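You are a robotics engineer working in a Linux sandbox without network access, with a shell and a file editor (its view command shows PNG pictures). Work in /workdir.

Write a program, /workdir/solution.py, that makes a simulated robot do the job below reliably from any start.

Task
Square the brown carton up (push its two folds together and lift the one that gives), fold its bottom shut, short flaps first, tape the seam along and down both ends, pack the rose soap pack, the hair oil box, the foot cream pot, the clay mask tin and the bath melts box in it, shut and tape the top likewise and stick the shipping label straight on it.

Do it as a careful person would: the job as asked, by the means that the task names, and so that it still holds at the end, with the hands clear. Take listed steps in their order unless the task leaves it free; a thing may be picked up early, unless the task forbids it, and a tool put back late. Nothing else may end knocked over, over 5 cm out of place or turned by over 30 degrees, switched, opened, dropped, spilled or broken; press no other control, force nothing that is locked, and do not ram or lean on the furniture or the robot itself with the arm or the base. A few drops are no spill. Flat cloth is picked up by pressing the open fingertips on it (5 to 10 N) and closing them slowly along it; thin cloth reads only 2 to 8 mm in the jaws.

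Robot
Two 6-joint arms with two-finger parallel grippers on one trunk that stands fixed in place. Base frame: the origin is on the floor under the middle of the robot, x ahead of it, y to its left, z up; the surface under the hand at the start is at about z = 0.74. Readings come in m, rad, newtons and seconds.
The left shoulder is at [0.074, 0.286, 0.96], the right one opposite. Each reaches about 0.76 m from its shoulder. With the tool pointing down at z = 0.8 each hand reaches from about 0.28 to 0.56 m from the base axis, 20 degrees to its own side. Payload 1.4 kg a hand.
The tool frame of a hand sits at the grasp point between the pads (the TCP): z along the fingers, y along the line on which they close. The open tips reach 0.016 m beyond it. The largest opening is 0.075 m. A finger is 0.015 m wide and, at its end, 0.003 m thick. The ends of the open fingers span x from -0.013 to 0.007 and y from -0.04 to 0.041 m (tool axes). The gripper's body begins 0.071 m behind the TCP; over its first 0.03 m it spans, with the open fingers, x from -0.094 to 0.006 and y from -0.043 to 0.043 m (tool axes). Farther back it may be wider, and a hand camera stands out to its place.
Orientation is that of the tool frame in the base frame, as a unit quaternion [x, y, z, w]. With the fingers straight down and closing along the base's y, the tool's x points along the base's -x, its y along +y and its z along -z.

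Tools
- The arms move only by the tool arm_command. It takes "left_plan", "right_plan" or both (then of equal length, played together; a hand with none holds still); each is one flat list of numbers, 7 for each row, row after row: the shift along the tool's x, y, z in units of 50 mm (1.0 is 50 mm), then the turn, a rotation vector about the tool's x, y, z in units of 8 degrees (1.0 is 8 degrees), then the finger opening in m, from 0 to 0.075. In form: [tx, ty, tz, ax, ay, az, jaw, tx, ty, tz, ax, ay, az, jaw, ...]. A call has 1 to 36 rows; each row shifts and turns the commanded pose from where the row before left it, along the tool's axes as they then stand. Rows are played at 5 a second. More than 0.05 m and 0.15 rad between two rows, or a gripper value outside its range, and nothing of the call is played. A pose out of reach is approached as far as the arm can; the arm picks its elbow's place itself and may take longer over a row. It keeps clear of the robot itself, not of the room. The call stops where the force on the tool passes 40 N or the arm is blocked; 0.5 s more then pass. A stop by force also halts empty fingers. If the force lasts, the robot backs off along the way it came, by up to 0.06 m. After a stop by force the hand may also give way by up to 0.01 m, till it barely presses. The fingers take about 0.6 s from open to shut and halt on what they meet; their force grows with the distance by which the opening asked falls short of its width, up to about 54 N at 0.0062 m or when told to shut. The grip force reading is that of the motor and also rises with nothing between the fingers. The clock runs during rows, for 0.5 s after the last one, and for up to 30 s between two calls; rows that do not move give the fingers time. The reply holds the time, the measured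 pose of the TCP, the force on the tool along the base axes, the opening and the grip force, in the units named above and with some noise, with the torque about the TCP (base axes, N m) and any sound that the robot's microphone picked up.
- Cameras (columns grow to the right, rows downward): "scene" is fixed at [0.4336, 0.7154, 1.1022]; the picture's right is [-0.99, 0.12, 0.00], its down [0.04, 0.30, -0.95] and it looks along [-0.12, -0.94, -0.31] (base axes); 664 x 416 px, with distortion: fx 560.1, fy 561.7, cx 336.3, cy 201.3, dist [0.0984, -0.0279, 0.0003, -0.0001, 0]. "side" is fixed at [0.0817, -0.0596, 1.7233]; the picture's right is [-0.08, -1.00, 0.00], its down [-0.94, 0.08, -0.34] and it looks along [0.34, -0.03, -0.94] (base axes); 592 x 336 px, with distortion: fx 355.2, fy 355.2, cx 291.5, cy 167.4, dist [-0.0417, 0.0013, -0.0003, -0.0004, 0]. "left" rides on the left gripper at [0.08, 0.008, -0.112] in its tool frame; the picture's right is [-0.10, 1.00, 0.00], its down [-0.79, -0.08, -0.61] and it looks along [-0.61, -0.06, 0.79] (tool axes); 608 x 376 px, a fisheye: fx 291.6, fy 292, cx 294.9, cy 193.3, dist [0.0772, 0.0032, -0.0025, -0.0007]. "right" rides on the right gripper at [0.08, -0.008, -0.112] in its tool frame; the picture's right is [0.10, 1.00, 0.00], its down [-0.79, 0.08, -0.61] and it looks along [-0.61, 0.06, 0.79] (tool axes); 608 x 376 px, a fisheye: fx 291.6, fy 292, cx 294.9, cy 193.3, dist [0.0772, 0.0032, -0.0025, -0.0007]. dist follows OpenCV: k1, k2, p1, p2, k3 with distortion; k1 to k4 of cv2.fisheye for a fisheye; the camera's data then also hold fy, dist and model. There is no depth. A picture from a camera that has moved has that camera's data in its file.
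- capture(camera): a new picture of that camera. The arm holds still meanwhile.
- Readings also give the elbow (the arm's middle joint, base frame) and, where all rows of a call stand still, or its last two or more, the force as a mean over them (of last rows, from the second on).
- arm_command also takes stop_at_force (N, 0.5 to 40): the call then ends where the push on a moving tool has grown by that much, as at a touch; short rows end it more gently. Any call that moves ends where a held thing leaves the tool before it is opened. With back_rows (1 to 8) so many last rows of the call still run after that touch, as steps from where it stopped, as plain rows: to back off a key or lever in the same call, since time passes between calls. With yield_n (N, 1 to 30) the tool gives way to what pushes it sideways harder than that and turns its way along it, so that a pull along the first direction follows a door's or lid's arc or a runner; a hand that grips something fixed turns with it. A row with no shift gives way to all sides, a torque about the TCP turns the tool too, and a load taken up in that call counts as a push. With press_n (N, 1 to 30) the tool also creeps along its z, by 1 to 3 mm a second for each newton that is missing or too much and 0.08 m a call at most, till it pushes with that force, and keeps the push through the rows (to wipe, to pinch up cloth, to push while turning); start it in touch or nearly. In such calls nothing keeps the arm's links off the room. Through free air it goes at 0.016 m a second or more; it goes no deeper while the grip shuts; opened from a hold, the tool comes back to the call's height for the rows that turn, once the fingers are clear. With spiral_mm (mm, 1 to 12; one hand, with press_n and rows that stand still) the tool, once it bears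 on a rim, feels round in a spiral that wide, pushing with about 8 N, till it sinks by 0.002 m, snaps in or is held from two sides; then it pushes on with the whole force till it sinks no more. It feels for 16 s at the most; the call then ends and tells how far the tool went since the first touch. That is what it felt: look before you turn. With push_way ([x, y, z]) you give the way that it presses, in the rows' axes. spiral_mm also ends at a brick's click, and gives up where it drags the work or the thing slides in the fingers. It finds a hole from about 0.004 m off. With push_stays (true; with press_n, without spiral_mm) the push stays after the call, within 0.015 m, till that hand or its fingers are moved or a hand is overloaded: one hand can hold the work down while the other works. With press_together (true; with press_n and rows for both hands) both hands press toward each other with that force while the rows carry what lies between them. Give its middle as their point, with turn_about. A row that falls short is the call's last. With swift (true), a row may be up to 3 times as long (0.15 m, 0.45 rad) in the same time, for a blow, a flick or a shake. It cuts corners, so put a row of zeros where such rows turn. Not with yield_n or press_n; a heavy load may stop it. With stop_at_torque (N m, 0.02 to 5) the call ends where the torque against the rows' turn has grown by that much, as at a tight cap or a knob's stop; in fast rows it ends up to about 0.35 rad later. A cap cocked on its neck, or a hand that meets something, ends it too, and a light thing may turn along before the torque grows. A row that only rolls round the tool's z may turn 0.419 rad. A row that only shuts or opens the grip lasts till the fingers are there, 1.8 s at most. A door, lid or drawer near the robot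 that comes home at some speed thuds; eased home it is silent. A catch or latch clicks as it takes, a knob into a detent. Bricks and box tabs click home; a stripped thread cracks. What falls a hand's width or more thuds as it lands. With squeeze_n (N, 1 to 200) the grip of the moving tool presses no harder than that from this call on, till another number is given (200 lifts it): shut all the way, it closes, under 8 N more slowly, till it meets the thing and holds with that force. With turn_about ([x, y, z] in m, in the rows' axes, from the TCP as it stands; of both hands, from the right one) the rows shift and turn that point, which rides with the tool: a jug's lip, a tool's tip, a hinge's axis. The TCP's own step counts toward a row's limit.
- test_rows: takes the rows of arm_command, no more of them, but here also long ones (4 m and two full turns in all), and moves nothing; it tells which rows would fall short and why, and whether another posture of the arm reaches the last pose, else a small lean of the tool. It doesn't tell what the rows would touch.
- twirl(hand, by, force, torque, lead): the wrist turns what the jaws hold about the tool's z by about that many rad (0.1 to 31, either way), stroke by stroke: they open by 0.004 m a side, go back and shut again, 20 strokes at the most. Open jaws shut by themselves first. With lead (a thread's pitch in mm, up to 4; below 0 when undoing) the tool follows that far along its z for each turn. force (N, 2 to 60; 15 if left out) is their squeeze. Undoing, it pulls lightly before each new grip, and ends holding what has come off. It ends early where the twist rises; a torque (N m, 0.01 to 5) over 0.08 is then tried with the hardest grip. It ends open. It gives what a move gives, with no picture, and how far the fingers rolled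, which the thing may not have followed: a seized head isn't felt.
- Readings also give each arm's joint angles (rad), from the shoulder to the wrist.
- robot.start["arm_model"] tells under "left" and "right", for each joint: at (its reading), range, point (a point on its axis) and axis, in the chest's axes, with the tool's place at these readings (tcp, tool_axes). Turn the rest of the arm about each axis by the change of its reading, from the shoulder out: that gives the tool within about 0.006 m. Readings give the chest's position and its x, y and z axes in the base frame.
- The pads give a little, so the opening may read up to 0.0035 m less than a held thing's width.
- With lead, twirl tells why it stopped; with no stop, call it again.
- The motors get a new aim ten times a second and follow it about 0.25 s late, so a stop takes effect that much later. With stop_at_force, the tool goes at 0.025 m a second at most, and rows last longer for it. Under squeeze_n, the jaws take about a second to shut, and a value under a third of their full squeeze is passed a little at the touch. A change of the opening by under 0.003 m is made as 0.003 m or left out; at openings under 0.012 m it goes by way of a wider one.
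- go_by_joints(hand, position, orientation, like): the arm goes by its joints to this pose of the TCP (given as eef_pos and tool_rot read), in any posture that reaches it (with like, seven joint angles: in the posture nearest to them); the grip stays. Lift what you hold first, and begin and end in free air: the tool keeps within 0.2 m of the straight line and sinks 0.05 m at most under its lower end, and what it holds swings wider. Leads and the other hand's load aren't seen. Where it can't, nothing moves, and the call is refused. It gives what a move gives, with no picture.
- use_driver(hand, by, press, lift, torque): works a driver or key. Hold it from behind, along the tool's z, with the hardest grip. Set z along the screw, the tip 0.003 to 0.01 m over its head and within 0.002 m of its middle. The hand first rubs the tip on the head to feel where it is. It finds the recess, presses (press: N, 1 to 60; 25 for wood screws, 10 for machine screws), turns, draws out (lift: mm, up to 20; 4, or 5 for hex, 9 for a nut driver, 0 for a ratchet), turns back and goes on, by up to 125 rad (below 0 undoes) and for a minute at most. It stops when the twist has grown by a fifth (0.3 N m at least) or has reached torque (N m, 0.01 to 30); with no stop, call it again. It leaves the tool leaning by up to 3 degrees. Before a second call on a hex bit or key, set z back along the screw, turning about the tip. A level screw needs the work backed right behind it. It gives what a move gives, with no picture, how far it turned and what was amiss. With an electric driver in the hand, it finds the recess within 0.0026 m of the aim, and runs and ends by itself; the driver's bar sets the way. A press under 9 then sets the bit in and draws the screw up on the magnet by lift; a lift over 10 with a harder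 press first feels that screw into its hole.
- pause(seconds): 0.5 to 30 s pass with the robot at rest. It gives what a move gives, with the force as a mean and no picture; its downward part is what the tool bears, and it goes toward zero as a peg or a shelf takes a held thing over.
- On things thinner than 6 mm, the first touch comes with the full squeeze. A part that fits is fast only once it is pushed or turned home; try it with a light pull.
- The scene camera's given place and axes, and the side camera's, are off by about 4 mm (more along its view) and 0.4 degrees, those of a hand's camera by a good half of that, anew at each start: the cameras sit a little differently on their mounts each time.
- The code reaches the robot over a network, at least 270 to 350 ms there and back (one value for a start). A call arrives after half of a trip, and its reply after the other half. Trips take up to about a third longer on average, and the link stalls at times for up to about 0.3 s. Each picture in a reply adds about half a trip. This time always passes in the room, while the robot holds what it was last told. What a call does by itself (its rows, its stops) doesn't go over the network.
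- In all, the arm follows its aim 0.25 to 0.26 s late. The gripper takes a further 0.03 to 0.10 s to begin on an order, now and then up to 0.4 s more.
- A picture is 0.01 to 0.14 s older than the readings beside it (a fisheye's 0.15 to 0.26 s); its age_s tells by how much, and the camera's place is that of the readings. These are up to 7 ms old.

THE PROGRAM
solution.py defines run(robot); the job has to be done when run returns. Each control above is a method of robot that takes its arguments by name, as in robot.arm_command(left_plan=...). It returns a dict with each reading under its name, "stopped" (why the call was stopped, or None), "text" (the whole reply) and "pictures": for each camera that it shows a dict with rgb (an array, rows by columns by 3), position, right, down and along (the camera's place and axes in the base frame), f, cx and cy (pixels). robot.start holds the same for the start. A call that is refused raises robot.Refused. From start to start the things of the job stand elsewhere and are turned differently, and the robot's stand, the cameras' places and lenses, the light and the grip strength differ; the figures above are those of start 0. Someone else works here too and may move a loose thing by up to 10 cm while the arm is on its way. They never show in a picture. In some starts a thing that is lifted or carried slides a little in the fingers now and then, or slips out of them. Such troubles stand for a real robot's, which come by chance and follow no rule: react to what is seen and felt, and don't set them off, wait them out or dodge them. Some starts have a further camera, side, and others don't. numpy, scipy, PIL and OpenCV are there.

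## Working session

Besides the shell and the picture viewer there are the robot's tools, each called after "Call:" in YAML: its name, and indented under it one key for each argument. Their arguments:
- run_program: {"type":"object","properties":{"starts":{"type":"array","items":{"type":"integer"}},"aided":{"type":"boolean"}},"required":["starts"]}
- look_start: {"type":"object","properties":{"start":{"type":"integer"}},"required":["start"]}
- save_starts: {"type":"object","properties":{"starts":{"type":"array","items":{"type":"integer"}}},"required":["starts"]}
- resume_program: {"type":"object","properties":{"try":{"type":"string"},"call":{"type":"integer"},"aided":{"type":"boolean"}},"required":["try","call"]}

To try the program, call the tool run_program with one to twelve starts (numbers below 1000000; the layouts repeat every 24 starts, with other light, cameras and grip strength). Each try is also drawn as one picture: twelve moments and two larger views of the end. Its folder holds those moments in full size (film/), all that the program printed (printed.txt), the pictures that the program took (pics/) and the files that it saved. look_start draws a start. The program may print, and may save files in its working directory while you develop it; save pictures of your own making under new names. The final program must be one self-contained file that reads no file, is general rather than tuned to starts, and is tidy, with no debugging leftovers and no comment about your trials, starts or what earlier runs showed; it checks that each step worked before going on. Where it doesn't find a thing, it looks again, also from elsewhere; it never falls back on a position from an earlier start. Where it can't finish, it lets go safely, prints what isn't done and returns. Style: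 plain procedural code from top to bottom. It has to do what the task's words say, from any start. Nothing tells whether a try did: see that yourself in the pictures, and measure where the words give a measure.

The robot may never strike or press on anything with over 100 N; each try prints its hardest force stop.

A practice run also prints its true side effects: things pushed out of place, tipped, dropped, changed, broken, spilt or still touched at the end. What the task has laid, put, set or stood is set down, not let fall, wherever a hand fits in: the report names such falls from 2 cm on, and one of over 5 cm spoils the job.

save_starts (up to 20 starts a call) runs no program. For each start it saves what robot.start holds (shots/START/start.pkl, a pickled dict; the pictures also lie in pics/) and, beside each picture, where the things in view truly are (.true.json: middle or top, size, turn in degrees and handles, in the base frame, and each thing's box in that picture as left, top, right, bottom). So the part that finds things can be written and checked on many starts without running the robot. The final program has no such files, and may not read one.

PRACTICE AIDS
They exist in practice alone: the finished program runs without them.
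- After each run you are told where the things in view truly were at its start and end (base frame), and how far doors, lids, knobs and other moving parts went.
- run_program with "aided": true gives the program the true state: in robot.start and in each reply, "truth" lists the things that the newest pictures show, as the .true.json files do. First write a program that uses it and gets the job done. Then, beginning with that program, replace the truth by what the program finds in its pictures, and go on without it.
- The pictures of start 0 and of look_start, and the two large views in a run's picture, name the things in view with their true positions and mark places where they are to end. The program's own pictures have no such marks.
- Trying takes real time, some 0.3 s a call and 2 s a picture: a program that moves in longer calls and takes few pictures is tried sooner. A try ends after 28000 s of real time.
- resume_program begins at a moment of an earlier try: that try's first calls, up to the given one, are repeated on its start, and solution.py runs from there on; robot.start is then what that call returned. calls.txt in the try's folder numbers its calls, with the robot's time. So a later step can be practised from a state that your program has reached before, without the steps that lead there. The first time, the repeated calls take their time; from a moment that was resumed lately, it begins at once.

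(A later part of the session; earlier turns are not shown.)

```bash
cd /workdir; ls; ls src; wc -l src/*.py; cat src/p9a_square.py
```

```text
__pycache__
ba.py
ba2.py
body.py
build.py
cal.py
crop.py
dev.py
dry.py
ed.py
exp
fitter.py
gen_poses.py
geo.py
gunm.py
kin.py
last.sh
lg.sh
lib.py
model.py
off.py
on.sh
ov.sh
pics
r.sh
runs
sh2.py
sheet.py
shots
solution.py
src
start0
steps.py
tab.py
tmp
tools_m.py
dev.py
p1_base.py
p2_world.py
p3_motion.py
p4_vision.py
p5_fit.py
p6_things.py
p7_survey.py
p8_track.py
p9a_square.py
p9b_stand.py
p9c_shut.py
p9d_tape.py
p9e_turn.py
p9f_pack.py
p9g_label.py
p9z_job.py
    80 src/dev.py
   231 src/p1_base.py
   131 src/p2_world.py
   268 src/p3_motion.py
    85 src/p4_vision.py
   199 src/p5_fit.py
   140 src/p6_things.py
   146 src/p7_survey.py
   147 src/p8_track.py
   160 src/p9a_square.py
    74 src/p9b_stand.py
   222 src/p9c_shut.py
   255 src/p9d_tape.py
    34 src/p9e_turn.py
   349 src/p9f_pack.py
    88 src/p9g_label.py
    74 src/p9z_job.py
  2683 total
# ------------------------------------------------------- squaring the carton up

def leaning(lean, out):
    """Tool axes that point down, lean toward the carton's left end and reach outward."""
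    v = axes()[1]
    return turn(v, lean) @ pointing(sin(out) * v - cos(out) * Z, -v)


def fold_stop(out, t, lean, s=-0.113, z=0.0, push=None):
    """The shut left fingers on the table at the left fold."""
    return touch("left", at(s, t, z), leaning(-lean, out), (0.007, 0.003), push)


def fold_lifter(out, t, s, z, push=None):
    """The shut right fingers with a corner of their end at the right fold."""
    return touch("right", at(s, t, z), leaning(20, out), (0.007, 0.003), push)


def choose_stop():
    def stop_poses(*how):
        return [fold_stop(*how, -0.115, 0.01), fold_stop(*how, -0.125, 0.1)]

    return choose("left", stop_poses, grid([15, 0, 30, -15, 45], [-0.02, 0.02, -0.045], [34, 30, 24]),
                  0, ("carton", "table", "arm"), 0.012)[0]


def crack_open(level):
    """Push the folds together and lift the right one. Tells whether the carton gave."""
    how = {}

    def lifter_poses(*way):
        return [fold_lifter(*way, s, z) for s, z in ((0.26, 0.01), (0.26, 0.08), (0.18, 0.13))]

    def hovers():
        how["left"] = choose_stop()
        how["right"] = choose("right", lifter_poses, grid([20, 35, 5], [-0.01, -0.035, 0.02]),
                              0, ("carton", "table", "arm"), 0.008)[0]
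        return {"left": fold_stop(*how["left"], z=0.09),
                "right": fold_lifter(*how["right"], 0.262, 0.09)}

    approach(hovers, 0.0)
    L, R, u = how["left"], how["right"], axes()[0]
    move(fold_stop(*L, z=0.006), fold_lifter(*R, 0.263, 0.009))
    settle(*HANDS, within=0.001)
    feel("left", -0.012 * Z)
    move(fold_stop(*L, push=-3 * Z), fold_lifter(*R, 0.26, level), step=0.005)
    settle("right", within=0.0007)
    move(right=fold_lifter(*R, 0.254, level), step=0.005)
    settle("right", within=0.0007)

    def pushed(height, newtons):
        reach = np.sqrt(0.36 ** 2 - height ** 2)
        along = (reach * u + height * Z) / 0.36
        return (fold_stop(*L, push=0.7 * max(newtons - 4, 0) * u - (3 + 0.2 * newtons) * Z),
                fold_lifter(*R, reach - 0.109, height + level, -newtons * along))

    def gap():
        return np.linalg.norm(apply(pose("left"), 0.016 * Z) - apply(pose("right"), 0.016 * Z))

    move(*zip(pushed(0, 0), pushed(0.002, 4), pushed(0.02, 6)), step=0.005)
    move(*pushed(0.08, 7), step=0.015)
    before = gap()
    for newtons in range(13, 32, 3):
        move(*pushed(0.08, newtons), step=0.005)
        gave = gap() < before - 0.001 * newtons
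        #D log("   %d N gap %.1f" % (newtons, 1000 * (before - gap())))
        if gave:
            break
    if gave:
        arc = [fold_lifter(*R, 0.103 + 0.15 * cos(shear), 0.003 + 0.15 * sin(shear), -push * u)
               for shear, push in ((45, 5), (62, 3), (50, 0), (25, 0))]
        move([fold_stop(*L, push=-3 * Z)] * len(arc), arc, step=0.015)
    else:
        move(*zip(pushed(0.08, 5), pushed(0.005, 3)), step=0.015)
    move([fold_stop(*L, -0.118, 0.005), fold_stop(*L, -0.12, 0.09)],
         [fold_lifter(*R, 0.262, 0.06), fold_lifter(*R, 0.262, 0.13)])
    return gave


def on_corner(out, t, shear, shift=0.0, push=None):
    """The open right hand on the upper right corner of the lying carton."""
    depth = min(np.interp(shear, [30, 70, 105, 135], [0.033, 0.021, 0.02, 0.014]), 0.15 * sin(shear))
    lean = np.degrees(np.arcsin(depth / OPEN)) + np.interp(shear, [45, 75], [4, 0])
    s, z = 0.105 + 0.15 * cos(shear), 0.007 + 0.15 * sin(shear) - depth
    if shear > 90 - lean:
        s += (BOARD + (depth - BOARD) * -cos(shear)) / sin(shear)
    else:
        s += BOARD * sin(shear) - (depth - BOARD - BOARD * cos(shear)) * np.tan(np.radians(lean))
    return touch("right", at(s + shift, t, z), leaning(lean, out), (0.007, -OPEN / 2), push)


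def lean_over():
    """Lean the opened carton well past square, so that it springs back to square."""
    how = {}

    def corner_poses(*way):
        return [on_corner(*way, shear) for shear in (S["places"]["carton"][3], 60, 90, 135)]

    def hovers():
        how["left"] = choose_stop()
        how["right"] = choose("right", corner_poses, grid([20, 35, 5], [-0.005, -0.03]),
                              OPEN, ("carton", "arm"), 0.008)[0]
        return {"right": shifted(on_corner(*how["right"], S["places"]["carton"][3], 0.025), 0.06 * Z)}

    def crowded(shift):
        points = filling(lying(*at(shift, 0, 0)[:2], yaw, 135)[9:], 6)
        return block_gap(np.c_[points, np.full(len(points), 0.012)], all_but("carton")) < 0

    approach(hovers, OPEN)
    L, R, u = how["left"], how["right"], axes()[0]
    yaw, first = S["places"]["carton"][2:]
    shift = next((shift for shift in (0, 0.02) if not crowded(shift)), 0.04)
    #D log("   shift", shift)
    travel("left", fold_stop(*L, -0.122, 0.06), 0.0, exact=False)
    go("left", fold_stop(*L, -0.118, 0.006))
    feel("left", -0.012 * Z)
    move(right=[shifted(on_corner(*R, first, 0.025), 0.003 * Z), on_corner(*R, first, 0.005)])
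    arc = [on_corner(*R, shear, -0.007, -push * u - down * Z) for shear, push, down in
           ((first, 1, 0), (30, 2, 0), (45, 3, 0), (60, 3, 1), (75, 3, 3), (85, 2, 4))
           if shear >= min(first, 80)]
    move([fold_stop(*L, -0.116, push=-3 * Z)] * len(arc), arc, step=0.015)
    #D show("85"); tru()
    if shift:
        move([fold_stop(*L, -0.114, 0.003, 2 * u), fold_stop(*L, shift - 0.116, 0.003, 4 * u)],
             [on_corner(*R, 85, 0, -3 * u - 4 * Z), on_corner(*R, 85, shift, -u - 4 * Z)], step=0.01)
    for down in (14, 22, 30):
        move(right=on_corner(*R, 95, shift, -3 * u - down * Z), step=0.008)
        #D show("95"); tru()
        if force("right")[2] > 10:
            break
    move([fold_stop(*L, shift - 0.124, 0.006), fold_stop(*L, shift - 0.135, 0.03)],
         [on_corner(*R, shear, shift, -3 * u - down * Z) for shear in (97, 100)], step=0.012)
    move(left=[fold_stop(*L, -0.16, 0.11), fold_stop(*L, -0.25, 0.19)])
    move(right=[on_corner(*R, shear, shift, -push * u - down * Z) for shear, push, down in
                ((108, 2, down - 2), (120, 1, down - 6), (134, 0, 5))], step=0.012)
    #D show("deep"); tru()
    wait(15)
    move(right=[on_corner(*R, 120, shift), on_corner(*R, 100, shift),
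                shifted(on_corner(*R, 92, shift + 0.01), 0.02 * Z),
                shifted(on_corner(*R, 85, shift + 0.01), 0.1 * Z)], step=0.015)
    expect(lying, *at(shift, 0, 0)[:2], yaw, 85)
    see_carton(*HANDS, scan=[(3, range(2, 112, 5))])


def square_up():
    for level in (0.0092, 0.0104, 0.0082, 0.0096, 0.011, 0.0088):
        if S["shape"] is flat_carton and crack_open(level):
            expect(lying, *at(-0.005, 0, 0)[:2], S["places"]["carton"][2], 20)
            see_carton(*HANDS, scan=[(3, range(2, 40, 3))])
            if S["places"]["carton"][3] < 10:
                expect(flat_carton, *S["places"]["carton"][:3])
    if S["shape"] is flat_carton:
        raise Failed("the carton does not open")
    for enough in (78, 72, 68):
        lean_over()
        if S["places"]["carton"][3] > enough:
            return
    raise Failed("the carton does not stay square")
```

```bash
cd /workdir; cat lg.sh; N=60 W=260 ./lg.sh 085_start6
```

```text
#!/bin/bash
# lg.sh NNN [grep -v pattern]
cd /workdir; for d in $(ls -d runs/$1*); do echo "## $d"; grep -v "] hardest press\|calibrate\|^found\|^travel\|STOPPED touch${2:+\|$2}" $d/log.txt | awk '/^     true/{sub(/^ +true/," T"); printf "%s",$0;next}{printf "\n%s",$0}' | tr -s ' ' | cut -c1-${W:-190} | tail -${N:-200}; echo; grep -A22 Traceback $d/printed.txt | tail -6; done
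## runs/085_start6

choose left viewing [ 0. 0. 35.] ease 0.031
choose left viewing [ 0. 0. 35.] ease 0.031
choose right viewing [ 0. 0. 35.] ease 0.034
== 0 at call 57 t=168 find the things
== 1 at call 57 t=168 bring the goods within reach
choose left stop_poses [15. -0.02 34. ] ease 0.025
choose right lifter_poses [20. -0.01] ease 0.017
 seen [ 0.526 -0.154 -89.869] 0.80 err 1 1 yaw 0.1 sh 2
 13 N gap 4.2
 16 N gap 12.3
 19 N gap 22.3
 seen [ 0.524 -0.149 -90.795 18.723] 0.77 err 0 0 yaw -0.8 sh 17
choose left stop_poses [15. -0.02 34. ] ease 0.020
choose right corner_poses [20. -0.005] ease 0.021
 seen [ 0.524 -0.147 -90.173 17.947] 0.80 err 0 2 yaw -0.2 sh 17
 shift 0.04
[95] 85 t=234 | l 508 -22 754 F 1 1 4 w0.0 | r 530 -236 922 F -4 -21 25 w75.4 T [0.528, -0.135, 0.768] -86.0 tilt 14 sh 59
 [97] STOPPED stopped in row 7 (left hand): the force on the tool passed its limit at 40 N (the readings are from 
[98] 95 t=239 | l 511 -30 755 F 4 1 3 w0.0 | r 527 -250 907 F -4 -22 26 w75.4 T [0.531, -0.142, 0.762] -86.0 tilt 11 sh 58
 [102] STOPPED stopped in row 7 (right hand): the force on the tool passed its limit at 47 N (the readings are from
[102] deep t=248 | l 508 110 942 F 0 -1 0 w0.0 | r 496 -218 891 F 2 -4 3 w75.0 T [0.495, -0.046, 0.771] -89.0 tilt 15 sh 26
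 seen [ 0.508 -0.196 -86.863 88.4 ] 0.19 err 7 -139 yaw -0.9 sh 15
 searched [ 0.508 -0.196 -86.863 88.4 ] 0.19 err 7 -139 yaw -0.9 sh 15
choose left viewing [ 0. 0. 50.] ease 0.031
choose right viewing [ 0. 0. 35.] ease 0.034
 seen [ 0.509 -0.179 -86.45 55.787] 0.19 err 8 -122 yaw -0.4 sh 15
 searched [ 0.502 -0.101 -88.382 58.857] 0.20 err 1 -44 yaw -2.4 sh 15
choose left viewing [ 0. 0. 50.] ease 0.031
choose right viewing [ 0. 0. 35.] ease 0.034
 seen [ 0.511 -0.181 -87.292 56.041] 0.16 err 10 -124 yaw -1.3 sh 15
 searched [ 0.544 -0.167 -178.268 56.596] 0.18 err 43 -110 yaw 87.7 sh 15
TROUBLE [121] the carton is not seen T [0.501, -0.057, 0.742] -86.0 tilt 0 sh 15
 seen [ 0.508 -0.168 -86.634 53.32 ] 0.31 err 7 -111 yaw -0.6 sh 15
 searched [ 0.504 -0.111 -86.55 52.835] 0.35 err 3 -54 yaw -0.5 sh 15
choose left viewing [ 0. 0. 50.] ease 0.031
choose right viewing [ 0. 0. 35.] ease 0.034
 seen [ 0.51 -0.179 -86.575 56.045] 0.19 err 9 -122 yaw -0.6 sh 15
 searched [ 0.503 -0.107 -87.731 60.798] 0.22 err 2 -50 yaw -1.7 sh 15
choose left viewing [ 0. 0. 50.] ease 0.031
choose right viewing [ 0. 0. 35.] ease 0.034
 seen [ 0.513 -0.183 -86.986 56.876] 0.17 err 12 -126 yaw -1.0 sh 15
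 searched [ 0.503 -0.11 -86.99 60.779] 0.19 err 2 -53 yaw -1.0 sh 15
```

```bash
cd /workdir; cat src/p1_base.py src/p3_motion.py
```

```text
"""Square up a flat carton, shut and tape it, pack it, seal it and label it.

Poses are 4 x 4 matrices in the base frame. Lengths are in metres, and angles
in degrees except for the joints.
"""
import contextlib
import itertools
import re

import cv2
import numpy as np
from scipy.spatial.distance import cdist
from scipy.spatial.transform import Rotation

X, Y, Z = np.eye(3)
TABLE = 0.74
HANDS = ("left", "right")
OTHER = {"left": "right", "right": "left"}
SIDE = {"left": 1, "right": -1}
OPEN = 0.075

# What is known of the robot and of the room, kept up to date during the job.
S = {}


class Failed(Exception):
    """A step could not be done."""


class Slipped(Failed):
    """What a hand held has left it."""


# ------------------------------------------------------------------ geometry

def unit(v):
    v = np.asarray(v, float)
    return v / (np.linalg.norm(v, axis=-1, keepdims=True) + 1e-12)


def cos(degrees):
    return np.cos(np.radians(degrees))


def sin(degrees):
    return np.sin(np.radians(degrees))


def wrap(degrees, period=360):
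    return (degrees + period / 2) % period - period / 2


def turn(axis, degrees):
    k = np.cross(np.eye(3), unit(axis))
    a = np.asarray(degrees, float)[..., None, None]
    return np.eye(3) + sin(a) * k + (1 - cos(a)) * (k @ k)


def frame(p=(0, 0, 0), R=np.eye(3)):
    p = np.asarray(p, float)
    T = np.zeros(np.broadcast_shapes(p.shape[:-1], R.shape[:-2]) + (4, 4))
    T[..., :3, :3], T[..., :3, 3], T[..., 3, 3] = R, p, 1
    return T


def flat(x, y, yaw, z=0.0):
    """A level frame."""
    return frame(np.stack(np.broadcast_arrays(x, y, z), -1), turn(Z, yaw))


def heading(T):
    return np.degrees(np.arctan2(T[1, 0], T[0, 0]))


def nudge(six):
    """A frame from a shift and a rotation vector in degrees."""
    return frame(six[:3], Rotation.from_rotvec(np.radians(six[3:])).as_matrix())


def inverse(T):
    return np.linalg.inv(T)


def apply(T, points):
    return np.asarray(points) @ np.swapaxes(T[..., :3, :3], -1, -2) + (
        T[..., None, :3, 3] if np.ndim(points) > 1 else T[..., :3, 3])


def shifted(T, by):
    return frame(by) @ T


def turned(T, point, axis, degrees):
    return frame(point, turn(axis, degrees)) @ frame(-np.asarray(point)) @ T


def apart(A, B):
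    """Distance and angle between two poses."""
    angle = Rotation.from_matrix(A[:3, :3].T @ B[:3, :3]).magnitude()
    return np.linalg.norm(A[:3, 3] - B[:3, 3]), np.degrees(angle)


def blend(A, B, t):
    v = Rotation.from_matrix(A[:3, :3].T @ B[:3, :3]).as_rotvec()
    R = A[:3, :3] @ Rotation.from_rotvec(v * t).as_matrix()
    return frame(A[:3, 3] + (B[:3, 3] - A[:3, 3]) * t, R)


def pointing(z, x):
    """Tool axes with the fingers along z and the camera on the side of x."""
    z = unit(z)
    x = unit(x - z * np.dot(x, z))
    return np.c_[x, np.cross(z, x), z]


def tip_at(point, R, x=0.0, y=0.0):
    """The pose that puts the spot (x, y) of the fingers' end on a point."""
    return frame(point - R @ [x, y, 0.016], R)


def grid(*values):
    return np.array(list(itertools.product(*values)), float)


# ---------------------------------------------------------------- kinematics

LINKS = np.array([[0, 0, 0], [0.02, 0, 0], [0, 0, 0.264], [0.245, 0, 0.06],
                  [0.074, 0, 0], [0, 0, 0]])
LOWEST = np.array([-2.583, -1.536, 0.035, -1.536, 0.035, -2.059])
HIGHEST = np.array([3.019, 2.059, 3.054, 1.536, 3.107, 2.059])
STIFFNESS = np.array([250, 280, 200, 16, 14.5, 8])
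FLANGE = frame([0.1663, 0, -0.044], turn(Y, 90))


def arm_base(hand):
    return np.array([0.06, 0.3 * SIDE[hand], 0.96])


def chain(hand, q):
    """Tool pose, joint places and joint axes of the ideal arm."""
    side = SIDE[hand]
    angles = np.degrees(q) - [0, 0, 90, 0, 90, 0]
    p = arm_base(hand) + np.zeros(angles.shape[:-1] + (3,))
    R = turn(Z, 0 * angles[..., 0])
    places, axes = [], []
    for k, axis in enumerate((-side * Z, Y, Y, Y, side * Z, -side * X)):
        p = p + R @ LINKS[k]
        places.append(p)
        axes.append(R @ axis)
        R = R @ turn(axis, angles[..., k])
    return frame(p, R) @ FLANGE, np.stack(places, -2), np.stack(axes, -2)


def solve_arm(hand, T):
    """Joint angles of the ideal arm for a pose, and the stretch to spare."""
    side = SIDE[hand]
    x, z = T[..., :3, 0], T[..., :3, 2]
    wrist = (T @ inverse(FLANGE))[..., :3, 3] - arm_base(hand)
    out = unit(wrist * [1, 1, 0])
    pitch = np.arctan2(-z[..., 2], (z * out).sum(-1))
    pitch = np.where(pitch < -2, pitch + 2 * np.pi, pitch)
    swing = np.arcsin(np.clip((z * np.cross(Z, out)).sum(-1), -1, 1))
    down = -np.sin(pitch)[..., None] * out - np.cos(pitch)[..., None] * Z
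    roll = np.arctan2((np.cross(down, x) * z).sum(-1), (down * x).sum(-1))
    r = (wrist * out).sum(-1) - 0.02 - 0.074 * np.cos(pitch)
    h = wrist[..., 2] + 0.074 * np.sin(pitch)
    upper, fore = 0.264, np.hypot(0.245, 0.06)
    bend = np.arccos(np.clip(
        (r * r + h * h - upper ** 2 - fore ** 2) / (2 * upper * fore), -1, 1))
    shoulder = np.arctan2(r, h) - np.arctan2(
        fore * np.sin(bend), upper + fore * np.cos(bend))
    elbow = bend + np.arctan2(0.06, 0.245)
    q = np.stack([-side * np.arctan2(out[..., 1], out[..., 0]), shoulder, elbow,
                  pitch - shoulder - elbow + np.pi / 2, np.pi / 2 + side * swing,
                  -side * roll], -1)
    return q, upper + fore - np.hypot(r, h)


def joint_error(hand, q, fault):
    """How far the joints truly are from their readings: offset, sag and play."""
    T, places, axes = chain(hand, q)
    lumps = np.concatenate([(places[..., 1:4, :] + places[..., 2:5, :]) / 2,
                            places[..., 4:5, :],
                            apply(T, [[-0.03, 0, -0.09]])], -2)
    weights = 9.81 * np.triu(np.ones((5, 5))) * [1.4, 1.0, 0.45, 0.4, 0.7]
    lever = weights @ lumps - weights.sum(1)[:, None] * places[..., 1:, :]
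    torque = (np.cross(Z, lever) * axes[..., 1:, :]).sum(-1)
    error = np.zeros(np.shape(q)) + fault[:6]
    error[..., 1:] += fault[18:23] * torque + fault[23:28] * np.tanh(torque / 0.05)
    return np.radians(error)


def footing(hand, fault):
    """How the arm truly stands. Its readings are about right low in front of it."""
    trusted = frame([0.46, 0.29 * SIDE[hand], 0.78], pointing(-Z, -X))
    q = solve_arm(hand, trusted)[0]
    tool = chain(hand, q + joint_error(hand, q, fault))[0]
    return frame(trusted[:3, 3]) @ nudge(fault[6:12]) @ frame(-tool[:3, 3])


def true_chain(hand, q, fault=None):
    """Where the tool, the joints and the wrist's motor truly are at these readings."""
    fault = S["fault"][hand] if fault is None else fault
    T, places, axes = chain(hand, q + joint_error(hand, q, fault))
    places[..., 5, :] += 0.055 * SIDE[hand] * axes[..., 4, :]
    base = footing(hand, fault)
    return base @ T, apply(base, places)


def joints_for(hand, T):
    """The readings at which the tool truly has a pose, and the room left (rad)."""
    fault = S["fault"][hand]
    true, spare = solve_arm(hand, inverse(footing(hand, fault)) @ T)
    q = true - joint_error(hand, true, fault)
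    low, high = np.minimum(q, true) - LOWEST, HIGHEST - np.maximum(q, true)
    return q, np.minimum(np.minimum(low, high).min(-1), 10 * spare - 0.05)


def giving(hand, q, force, point):
    """How far the soft joints give to a force on a point of the tool frame."""
    T, places, axes = chain(hand, q)
    return np.cross(axes, apply(T, point)[..., None, :] - places) @ force / STIFFNESS


def loaded(hand, T, force, point):
    """The pose to ask of the soft joints so that at T a point pushes with a force."""
    q = joints_for(hand, T)[0]
    bent = q + giving(hand, q, force, apply(inverse(T), point))
    return T @ inverse(chain(hand, q)[0]) @ chain(hand, bent)[0]


# -------------------------------------------------------------------- motion

def joints(hand):
    reading = S["reading"]
    T = frame(reading[hand + "_eef_pos"],
              Rotation.from_quat(reading[hand + "_tool_rot"]).as_matrix())
    return solve_arm(hand, T)[0]


def pose(hand):
    return true_chain(hand, joints(hand))[0]


def width(hand):
    return S["reading"][hand + "_width"]


def force(hand):
    return np.array(S["reading"][hand + "_force"])


def rebase(hand):
    """Take the place where the arm stands as the place where it is told to be."""
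    S["sent"][hand] = chain(hand, joints(hand))[0]
    S["aim"][hand] = pose(hand)
    S["trim"][hand] = np.zeros(6)


def note(reply):
    S["reading"] = reply
    S["heard"] += [line for line in reply["text"].splitlines() if line.startswith("heard")]


def after_stop(moving):
    """A stop makes both arms give up their aims. One that was at rest takes its own up again."""
    for hand in HANDS:
        S["sent"][hand] = chain(hand, joints(hand))[0]
    for hand in HANDS:
        if hand not in moving and apart(S["aim"][hand], pose(hand))[0] > 0.005:
            move(**{hand: S["aim"][hand]})


def false_alarm(why, hands):
    """A flap that slides in the fingers is not lost, and a stretched arm misreads its force."""
    if "left the tool" in why:
        return S["load"] is None
    return "its limit" in why and any(solve_arm(hand, pose(hand))[1] < 0.025 for hand in hands)


def play(paths, **options):
    """Run through joint readings, row by row. Tells whether all rows were played."""
    done, total, alarms = 0, len(next(iter(paths.values()))), 0
    while done < total:
        rows = {}
        for hand, path in paths.items():
            q = np.array(path[done:done + 35])
            q += S["trim"][hand] + giving(hand, q, *S["weight"][hand])
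            poses = list(chain(hand, np.clip(q, LOWEST + 0.005, HIGHEST - 0.005))[0])
            rows[hand + "_plan"] = []
            for T in poses:
                step = inverse(S["sent"][hand]) @ T
                shift = step[:3, 3] / 0.05
                spin = Rotation.from_matrix(step[:3, :3]).as_rotvec(degrees=True) / 8
                shift, spin = (v / max(1, np.linalg.norm(v) / 0.995) for v in (shift, spin))
                rows[hand + "_plan"] += [*shift.tolist(), *spin.tolist(), S["jaw"][hand]]
                S["sent"][hand] = S["sent"][hand] @ nudge(np.r_[shift * 0.05, spin * 8])
        note(S["robot"].arm_command(**rows, **options))
        why = S["reading"]["stopped"] or ""
        if not why and "out of reach" not in S["reading"]["text"]:
            done += len(poses)
        elif false_alarm(why, paths) and alarms < 3:
            alarms += 1
            done += max(1, min(len(poses) - 1, int(re.search(r"row (\d+)", why + " row 1")[1]) - 1))
            after_stop(paths)
        else:
            for hand in paths:
                rebase(hand)
            if why:
                after_stop(paths)
            if "left the tool" in why:
                raise Slipped("a thing has slipped from the fingers")
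            return False
    return True


def move(left=None, right=None, step=0.025, **options):
    """Move one hand or both in straight lines through a pose or a list of poses."""
    ways = {hand: np.reshape(way, (-1, 4, 4))
            for hand, way in zip(HANDS, (left, right)) if way is not None}
    dense = {hand: [] for hand in ways}
    for goals in zip(*ways.values()):
        sizes = np.array([apart(S["aim"][h], T) for h, T in zip(ways, goals)])
        rows = int((sizes / [step, min(6, step * 400)]).max()) + 1
        for hand, T in zip(ways, goals):
            dense[hand] += [blend(S["aim"][hand], T, (k + 1) / rows) for k in range(rows)]
            S["aim"][hand] = T
    paths = {}
    for hand, poses in dense.items():
        q, room = joints_for(hand, np.array(poses))
        #D check_path(hand, q, room)
        if room.min() < -0.25:
            for each in ways:
                rebase(each)
            raise Failed("a place is out of reach of the %s arm" % hand)
        paths[hand] = np.clip(q, LOWEST, HIGHEST)
    return play(paths, **options)


def settle(*hands, within=0.0015):
    """In free air, trim the joints' aims until the hands are where they should be."""
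    for _ in range(2):
        paths = {}
        for hand in hands:
            distance, angle = apart(pose(hand), S["aim"][hand])
            if distance > within or angle > 1.2:
                q = joints_for(hand, S["aim"][hand])[0]
                trim = S["trim"][hand] + 0.8 * (q - joints(hand))
                S["trim"][hand] = np.clip(trim, -0.04, 0.04)
                paths[hand] = [q, q]
        if paths:
            play(paths)


def go(hand, way, **options):
    """Move in straight lines to a free place and arrive there exactly."""
    done = move(**{hand: way}, **options)
    if done:
        settle(hand)
    return done


def slide(hand, by, **options):
    return move(**{hand: shifted(S["aim"][hand], by)}, **options)


def touch(hand, point, R, spot=(0, 0), push=None):
    """The pose that puts a spot of the fingers' end on a point, and makes it push."""
    T = tip_at(point, R, *spot)
    return T if push is None else loaded(hand, T, push, point)


def reaching(hand, point, R, spot=(0, 0), push=None):
    """As touch, but leaning about the line of the fingertips as far as the reach asks."""
    leans = np.arange(-40, 41)
    options = turn(R[:, 1], leans) @ R
    room = joints_for(hand, tip_at(point, options, *spot))[1]
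    best = np.argmax(np.minimum(room, 0.1) - 0.001 * np.abs(leans))
    return touch(hand, point, options[best], spot, push)


def feel(hand, way, push=7):
    """Go along a way until something is touched. Tells whether it was."""
    return not slide(hand, way, step=0.005, stop_at_force=push)


def grip(hand, opening, squeeze=200):
    S["jaw"][hand] = opening
    note(S["robot"].arm_command(**{hand + "_plan": [0.0] * 6 + [opening]}, squeeze_n=squeeze))
    if S["reading"]["stopped"]:
        rebase(hand)
        after_stop([hand])


def carry(hand, balls=None, newtons=0.0, middle=Z):
    """Note what a hand holds: its balls, its weight and its middle in the tool frame."""
    S["held"][hand], S["weight"][hand] = balls, (newtons * Z, middle)


def wait(seconds):
    note(S["robot"].pause(seconds=seconds))


def joint_line(hand, a, b):
    """Postures from a to b, close enough together to be rows."""
    steps = np.diff(chain(hand, np.linspace(a, b, 21))[0], axis=0)
    shift = np.linalg.norm(steps[:, :3, 3], axis=1).max()
    spin = np.linalg.norm(steps[:, :3, :3], axis=(1, 2)).max() / np.sqrt(2)
    rows = max(20 * shift / 0.035, 20 * spin / 0.135, np.abs(b - a).max() / 0.13)
    return np.linspace(a, b, int(rows) + 2)[1:]


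def plan(hand, start, goal, opening, skip):
    """Corner postures of a free way, found by growing a tree from each end."""
    ends = np.array([start, goal])
    tight = clearance(hand, ends, opening, skip) - 0.003

    def free(a, b):
        q = joint_line(hand, a, b)
        needed = (tight + 0.04 * cdist(q, ends)).min(1)
        return (clearance(hand, q, opening, skip) > np.minimum(needed, 0.025)).all()

    def way_back(tree, k):
        return [] if k is None else [tree[k][0]] + way_back(tree, tree[k][1])

    def nearest(tree, q):
        return int(cdist([q], [node for node, _ in tree]).argmin())

    random = np.random.default_rng(0)
    trees = [[(start, None)], [(goal, None)]]
    way = [start, goal] if free(start, goal) else None
    for k in range(1500):
        if way:
            break
        mine, theirs = trees[k % 2], trees[1 - k % 2]
        middle = start + (goal - start) * random.random() - [0, 0.15, 0.1, 0, 0, 0]
        sample = np.clip(random.normal(middle, 0.3 + k / 1500), LOWEST + 0.05, HIGHEST - 0.05)
        sample[2] = max(sample[2], 0.4)
        i = nearest(mine, sample)
        towards = sample - mine[i][0]
        q = mine[i][0] + towards * min(1, random.uniform(0.1, 0.8) / np.linalg.norm(towards))
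        if free(mine[i][0], q):
            mine.append((q, i))
            j = nearest(theirs, q)
            if free(q, theirs[j][0]):
                way = way_back(mine, len(mine) - 1)[::-1] + way_back(theirs, j)
                way = way[::-1] if k % 2 else way
    if not way:
        raise Failed("no free way for the %s arm" % hand)
    corners = [0]
    while corners[-1] < len(way) - 1:
        i = corners[-1]
        corners.append(next(j for j in range(len(way) - 1, i, -1)
                            if j == i + 1 or free(way[i], way[j])))
    return [way[i] for i in corners]


def travel(hand, goal, opening=None, skip=(), exact=True):
    """Go round everything to a pose in free air."""
    end, room = joints_for(hand, goal)
    if room < -0.1:
        raise Failed("a place is out of reach of the %s arm" % hand)
    widest = max(width(hand), S["jaw"][hand], opening or 0)
    if opening is not None:
        S["jaw"][hand] = opening
    for _ in range(3):
        start = joints_for(hand, S["aim"][hand])[0]
        corners = plan(hand, start, np.clip(end, LOWEST, HIGHEST), widest, skip)
        path = [q for a, b in zip(corners, corners[1:]) for q in (*joint_line(hand, a, b), b)]
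        S["aim"][hand] = goal
        #D log("travel", hand, len(corners), "corners", len(path), "rows")
        if play({hand: path}):
            if exact:
                settle(hand)
            return
        slide(hand, 0.02 * Z)
    raise Failed("the %s arm is held up on its way" % hand)


def park(hand):
    """Take a hand out of the way and out of the pictures."""
    T = frame([0.24, 0.42 * SIDE[hand], 1.03], pointing([0.3, 0.1 * SIDE[hand], -1], -X))
    if apart(S["aim"][hand], T)[0] > 0.02:
        travel(hand, T, exact=False)


def begin(robot):
    S.clear()
    S.update(robot=robot, reading=robot.start, heard=[], things={}, room=[], places={},
             sent={}, aim={}, trim={}, mount={}, fixed={}, white={}, load=None, shape=None,
             fault=dict.fromkeys(robot.start["pictures"], np.zeros(6)),
             jaw=dict.fromkeys(HANDS, OPEN), held=dict.fromkeys(HANDS),
             weight=dict.fromkeys(HANDS, (0 * Z, Z)))
    S["fault"].update(left=USUAL_FAULT, right=USUAL_FAULT)
    for hand in HANDS:
        rebase(hand)
        S["mount"][hand] = inverse(pose(hand)) @ given_frame(robot.start["pictures"][hand])
```

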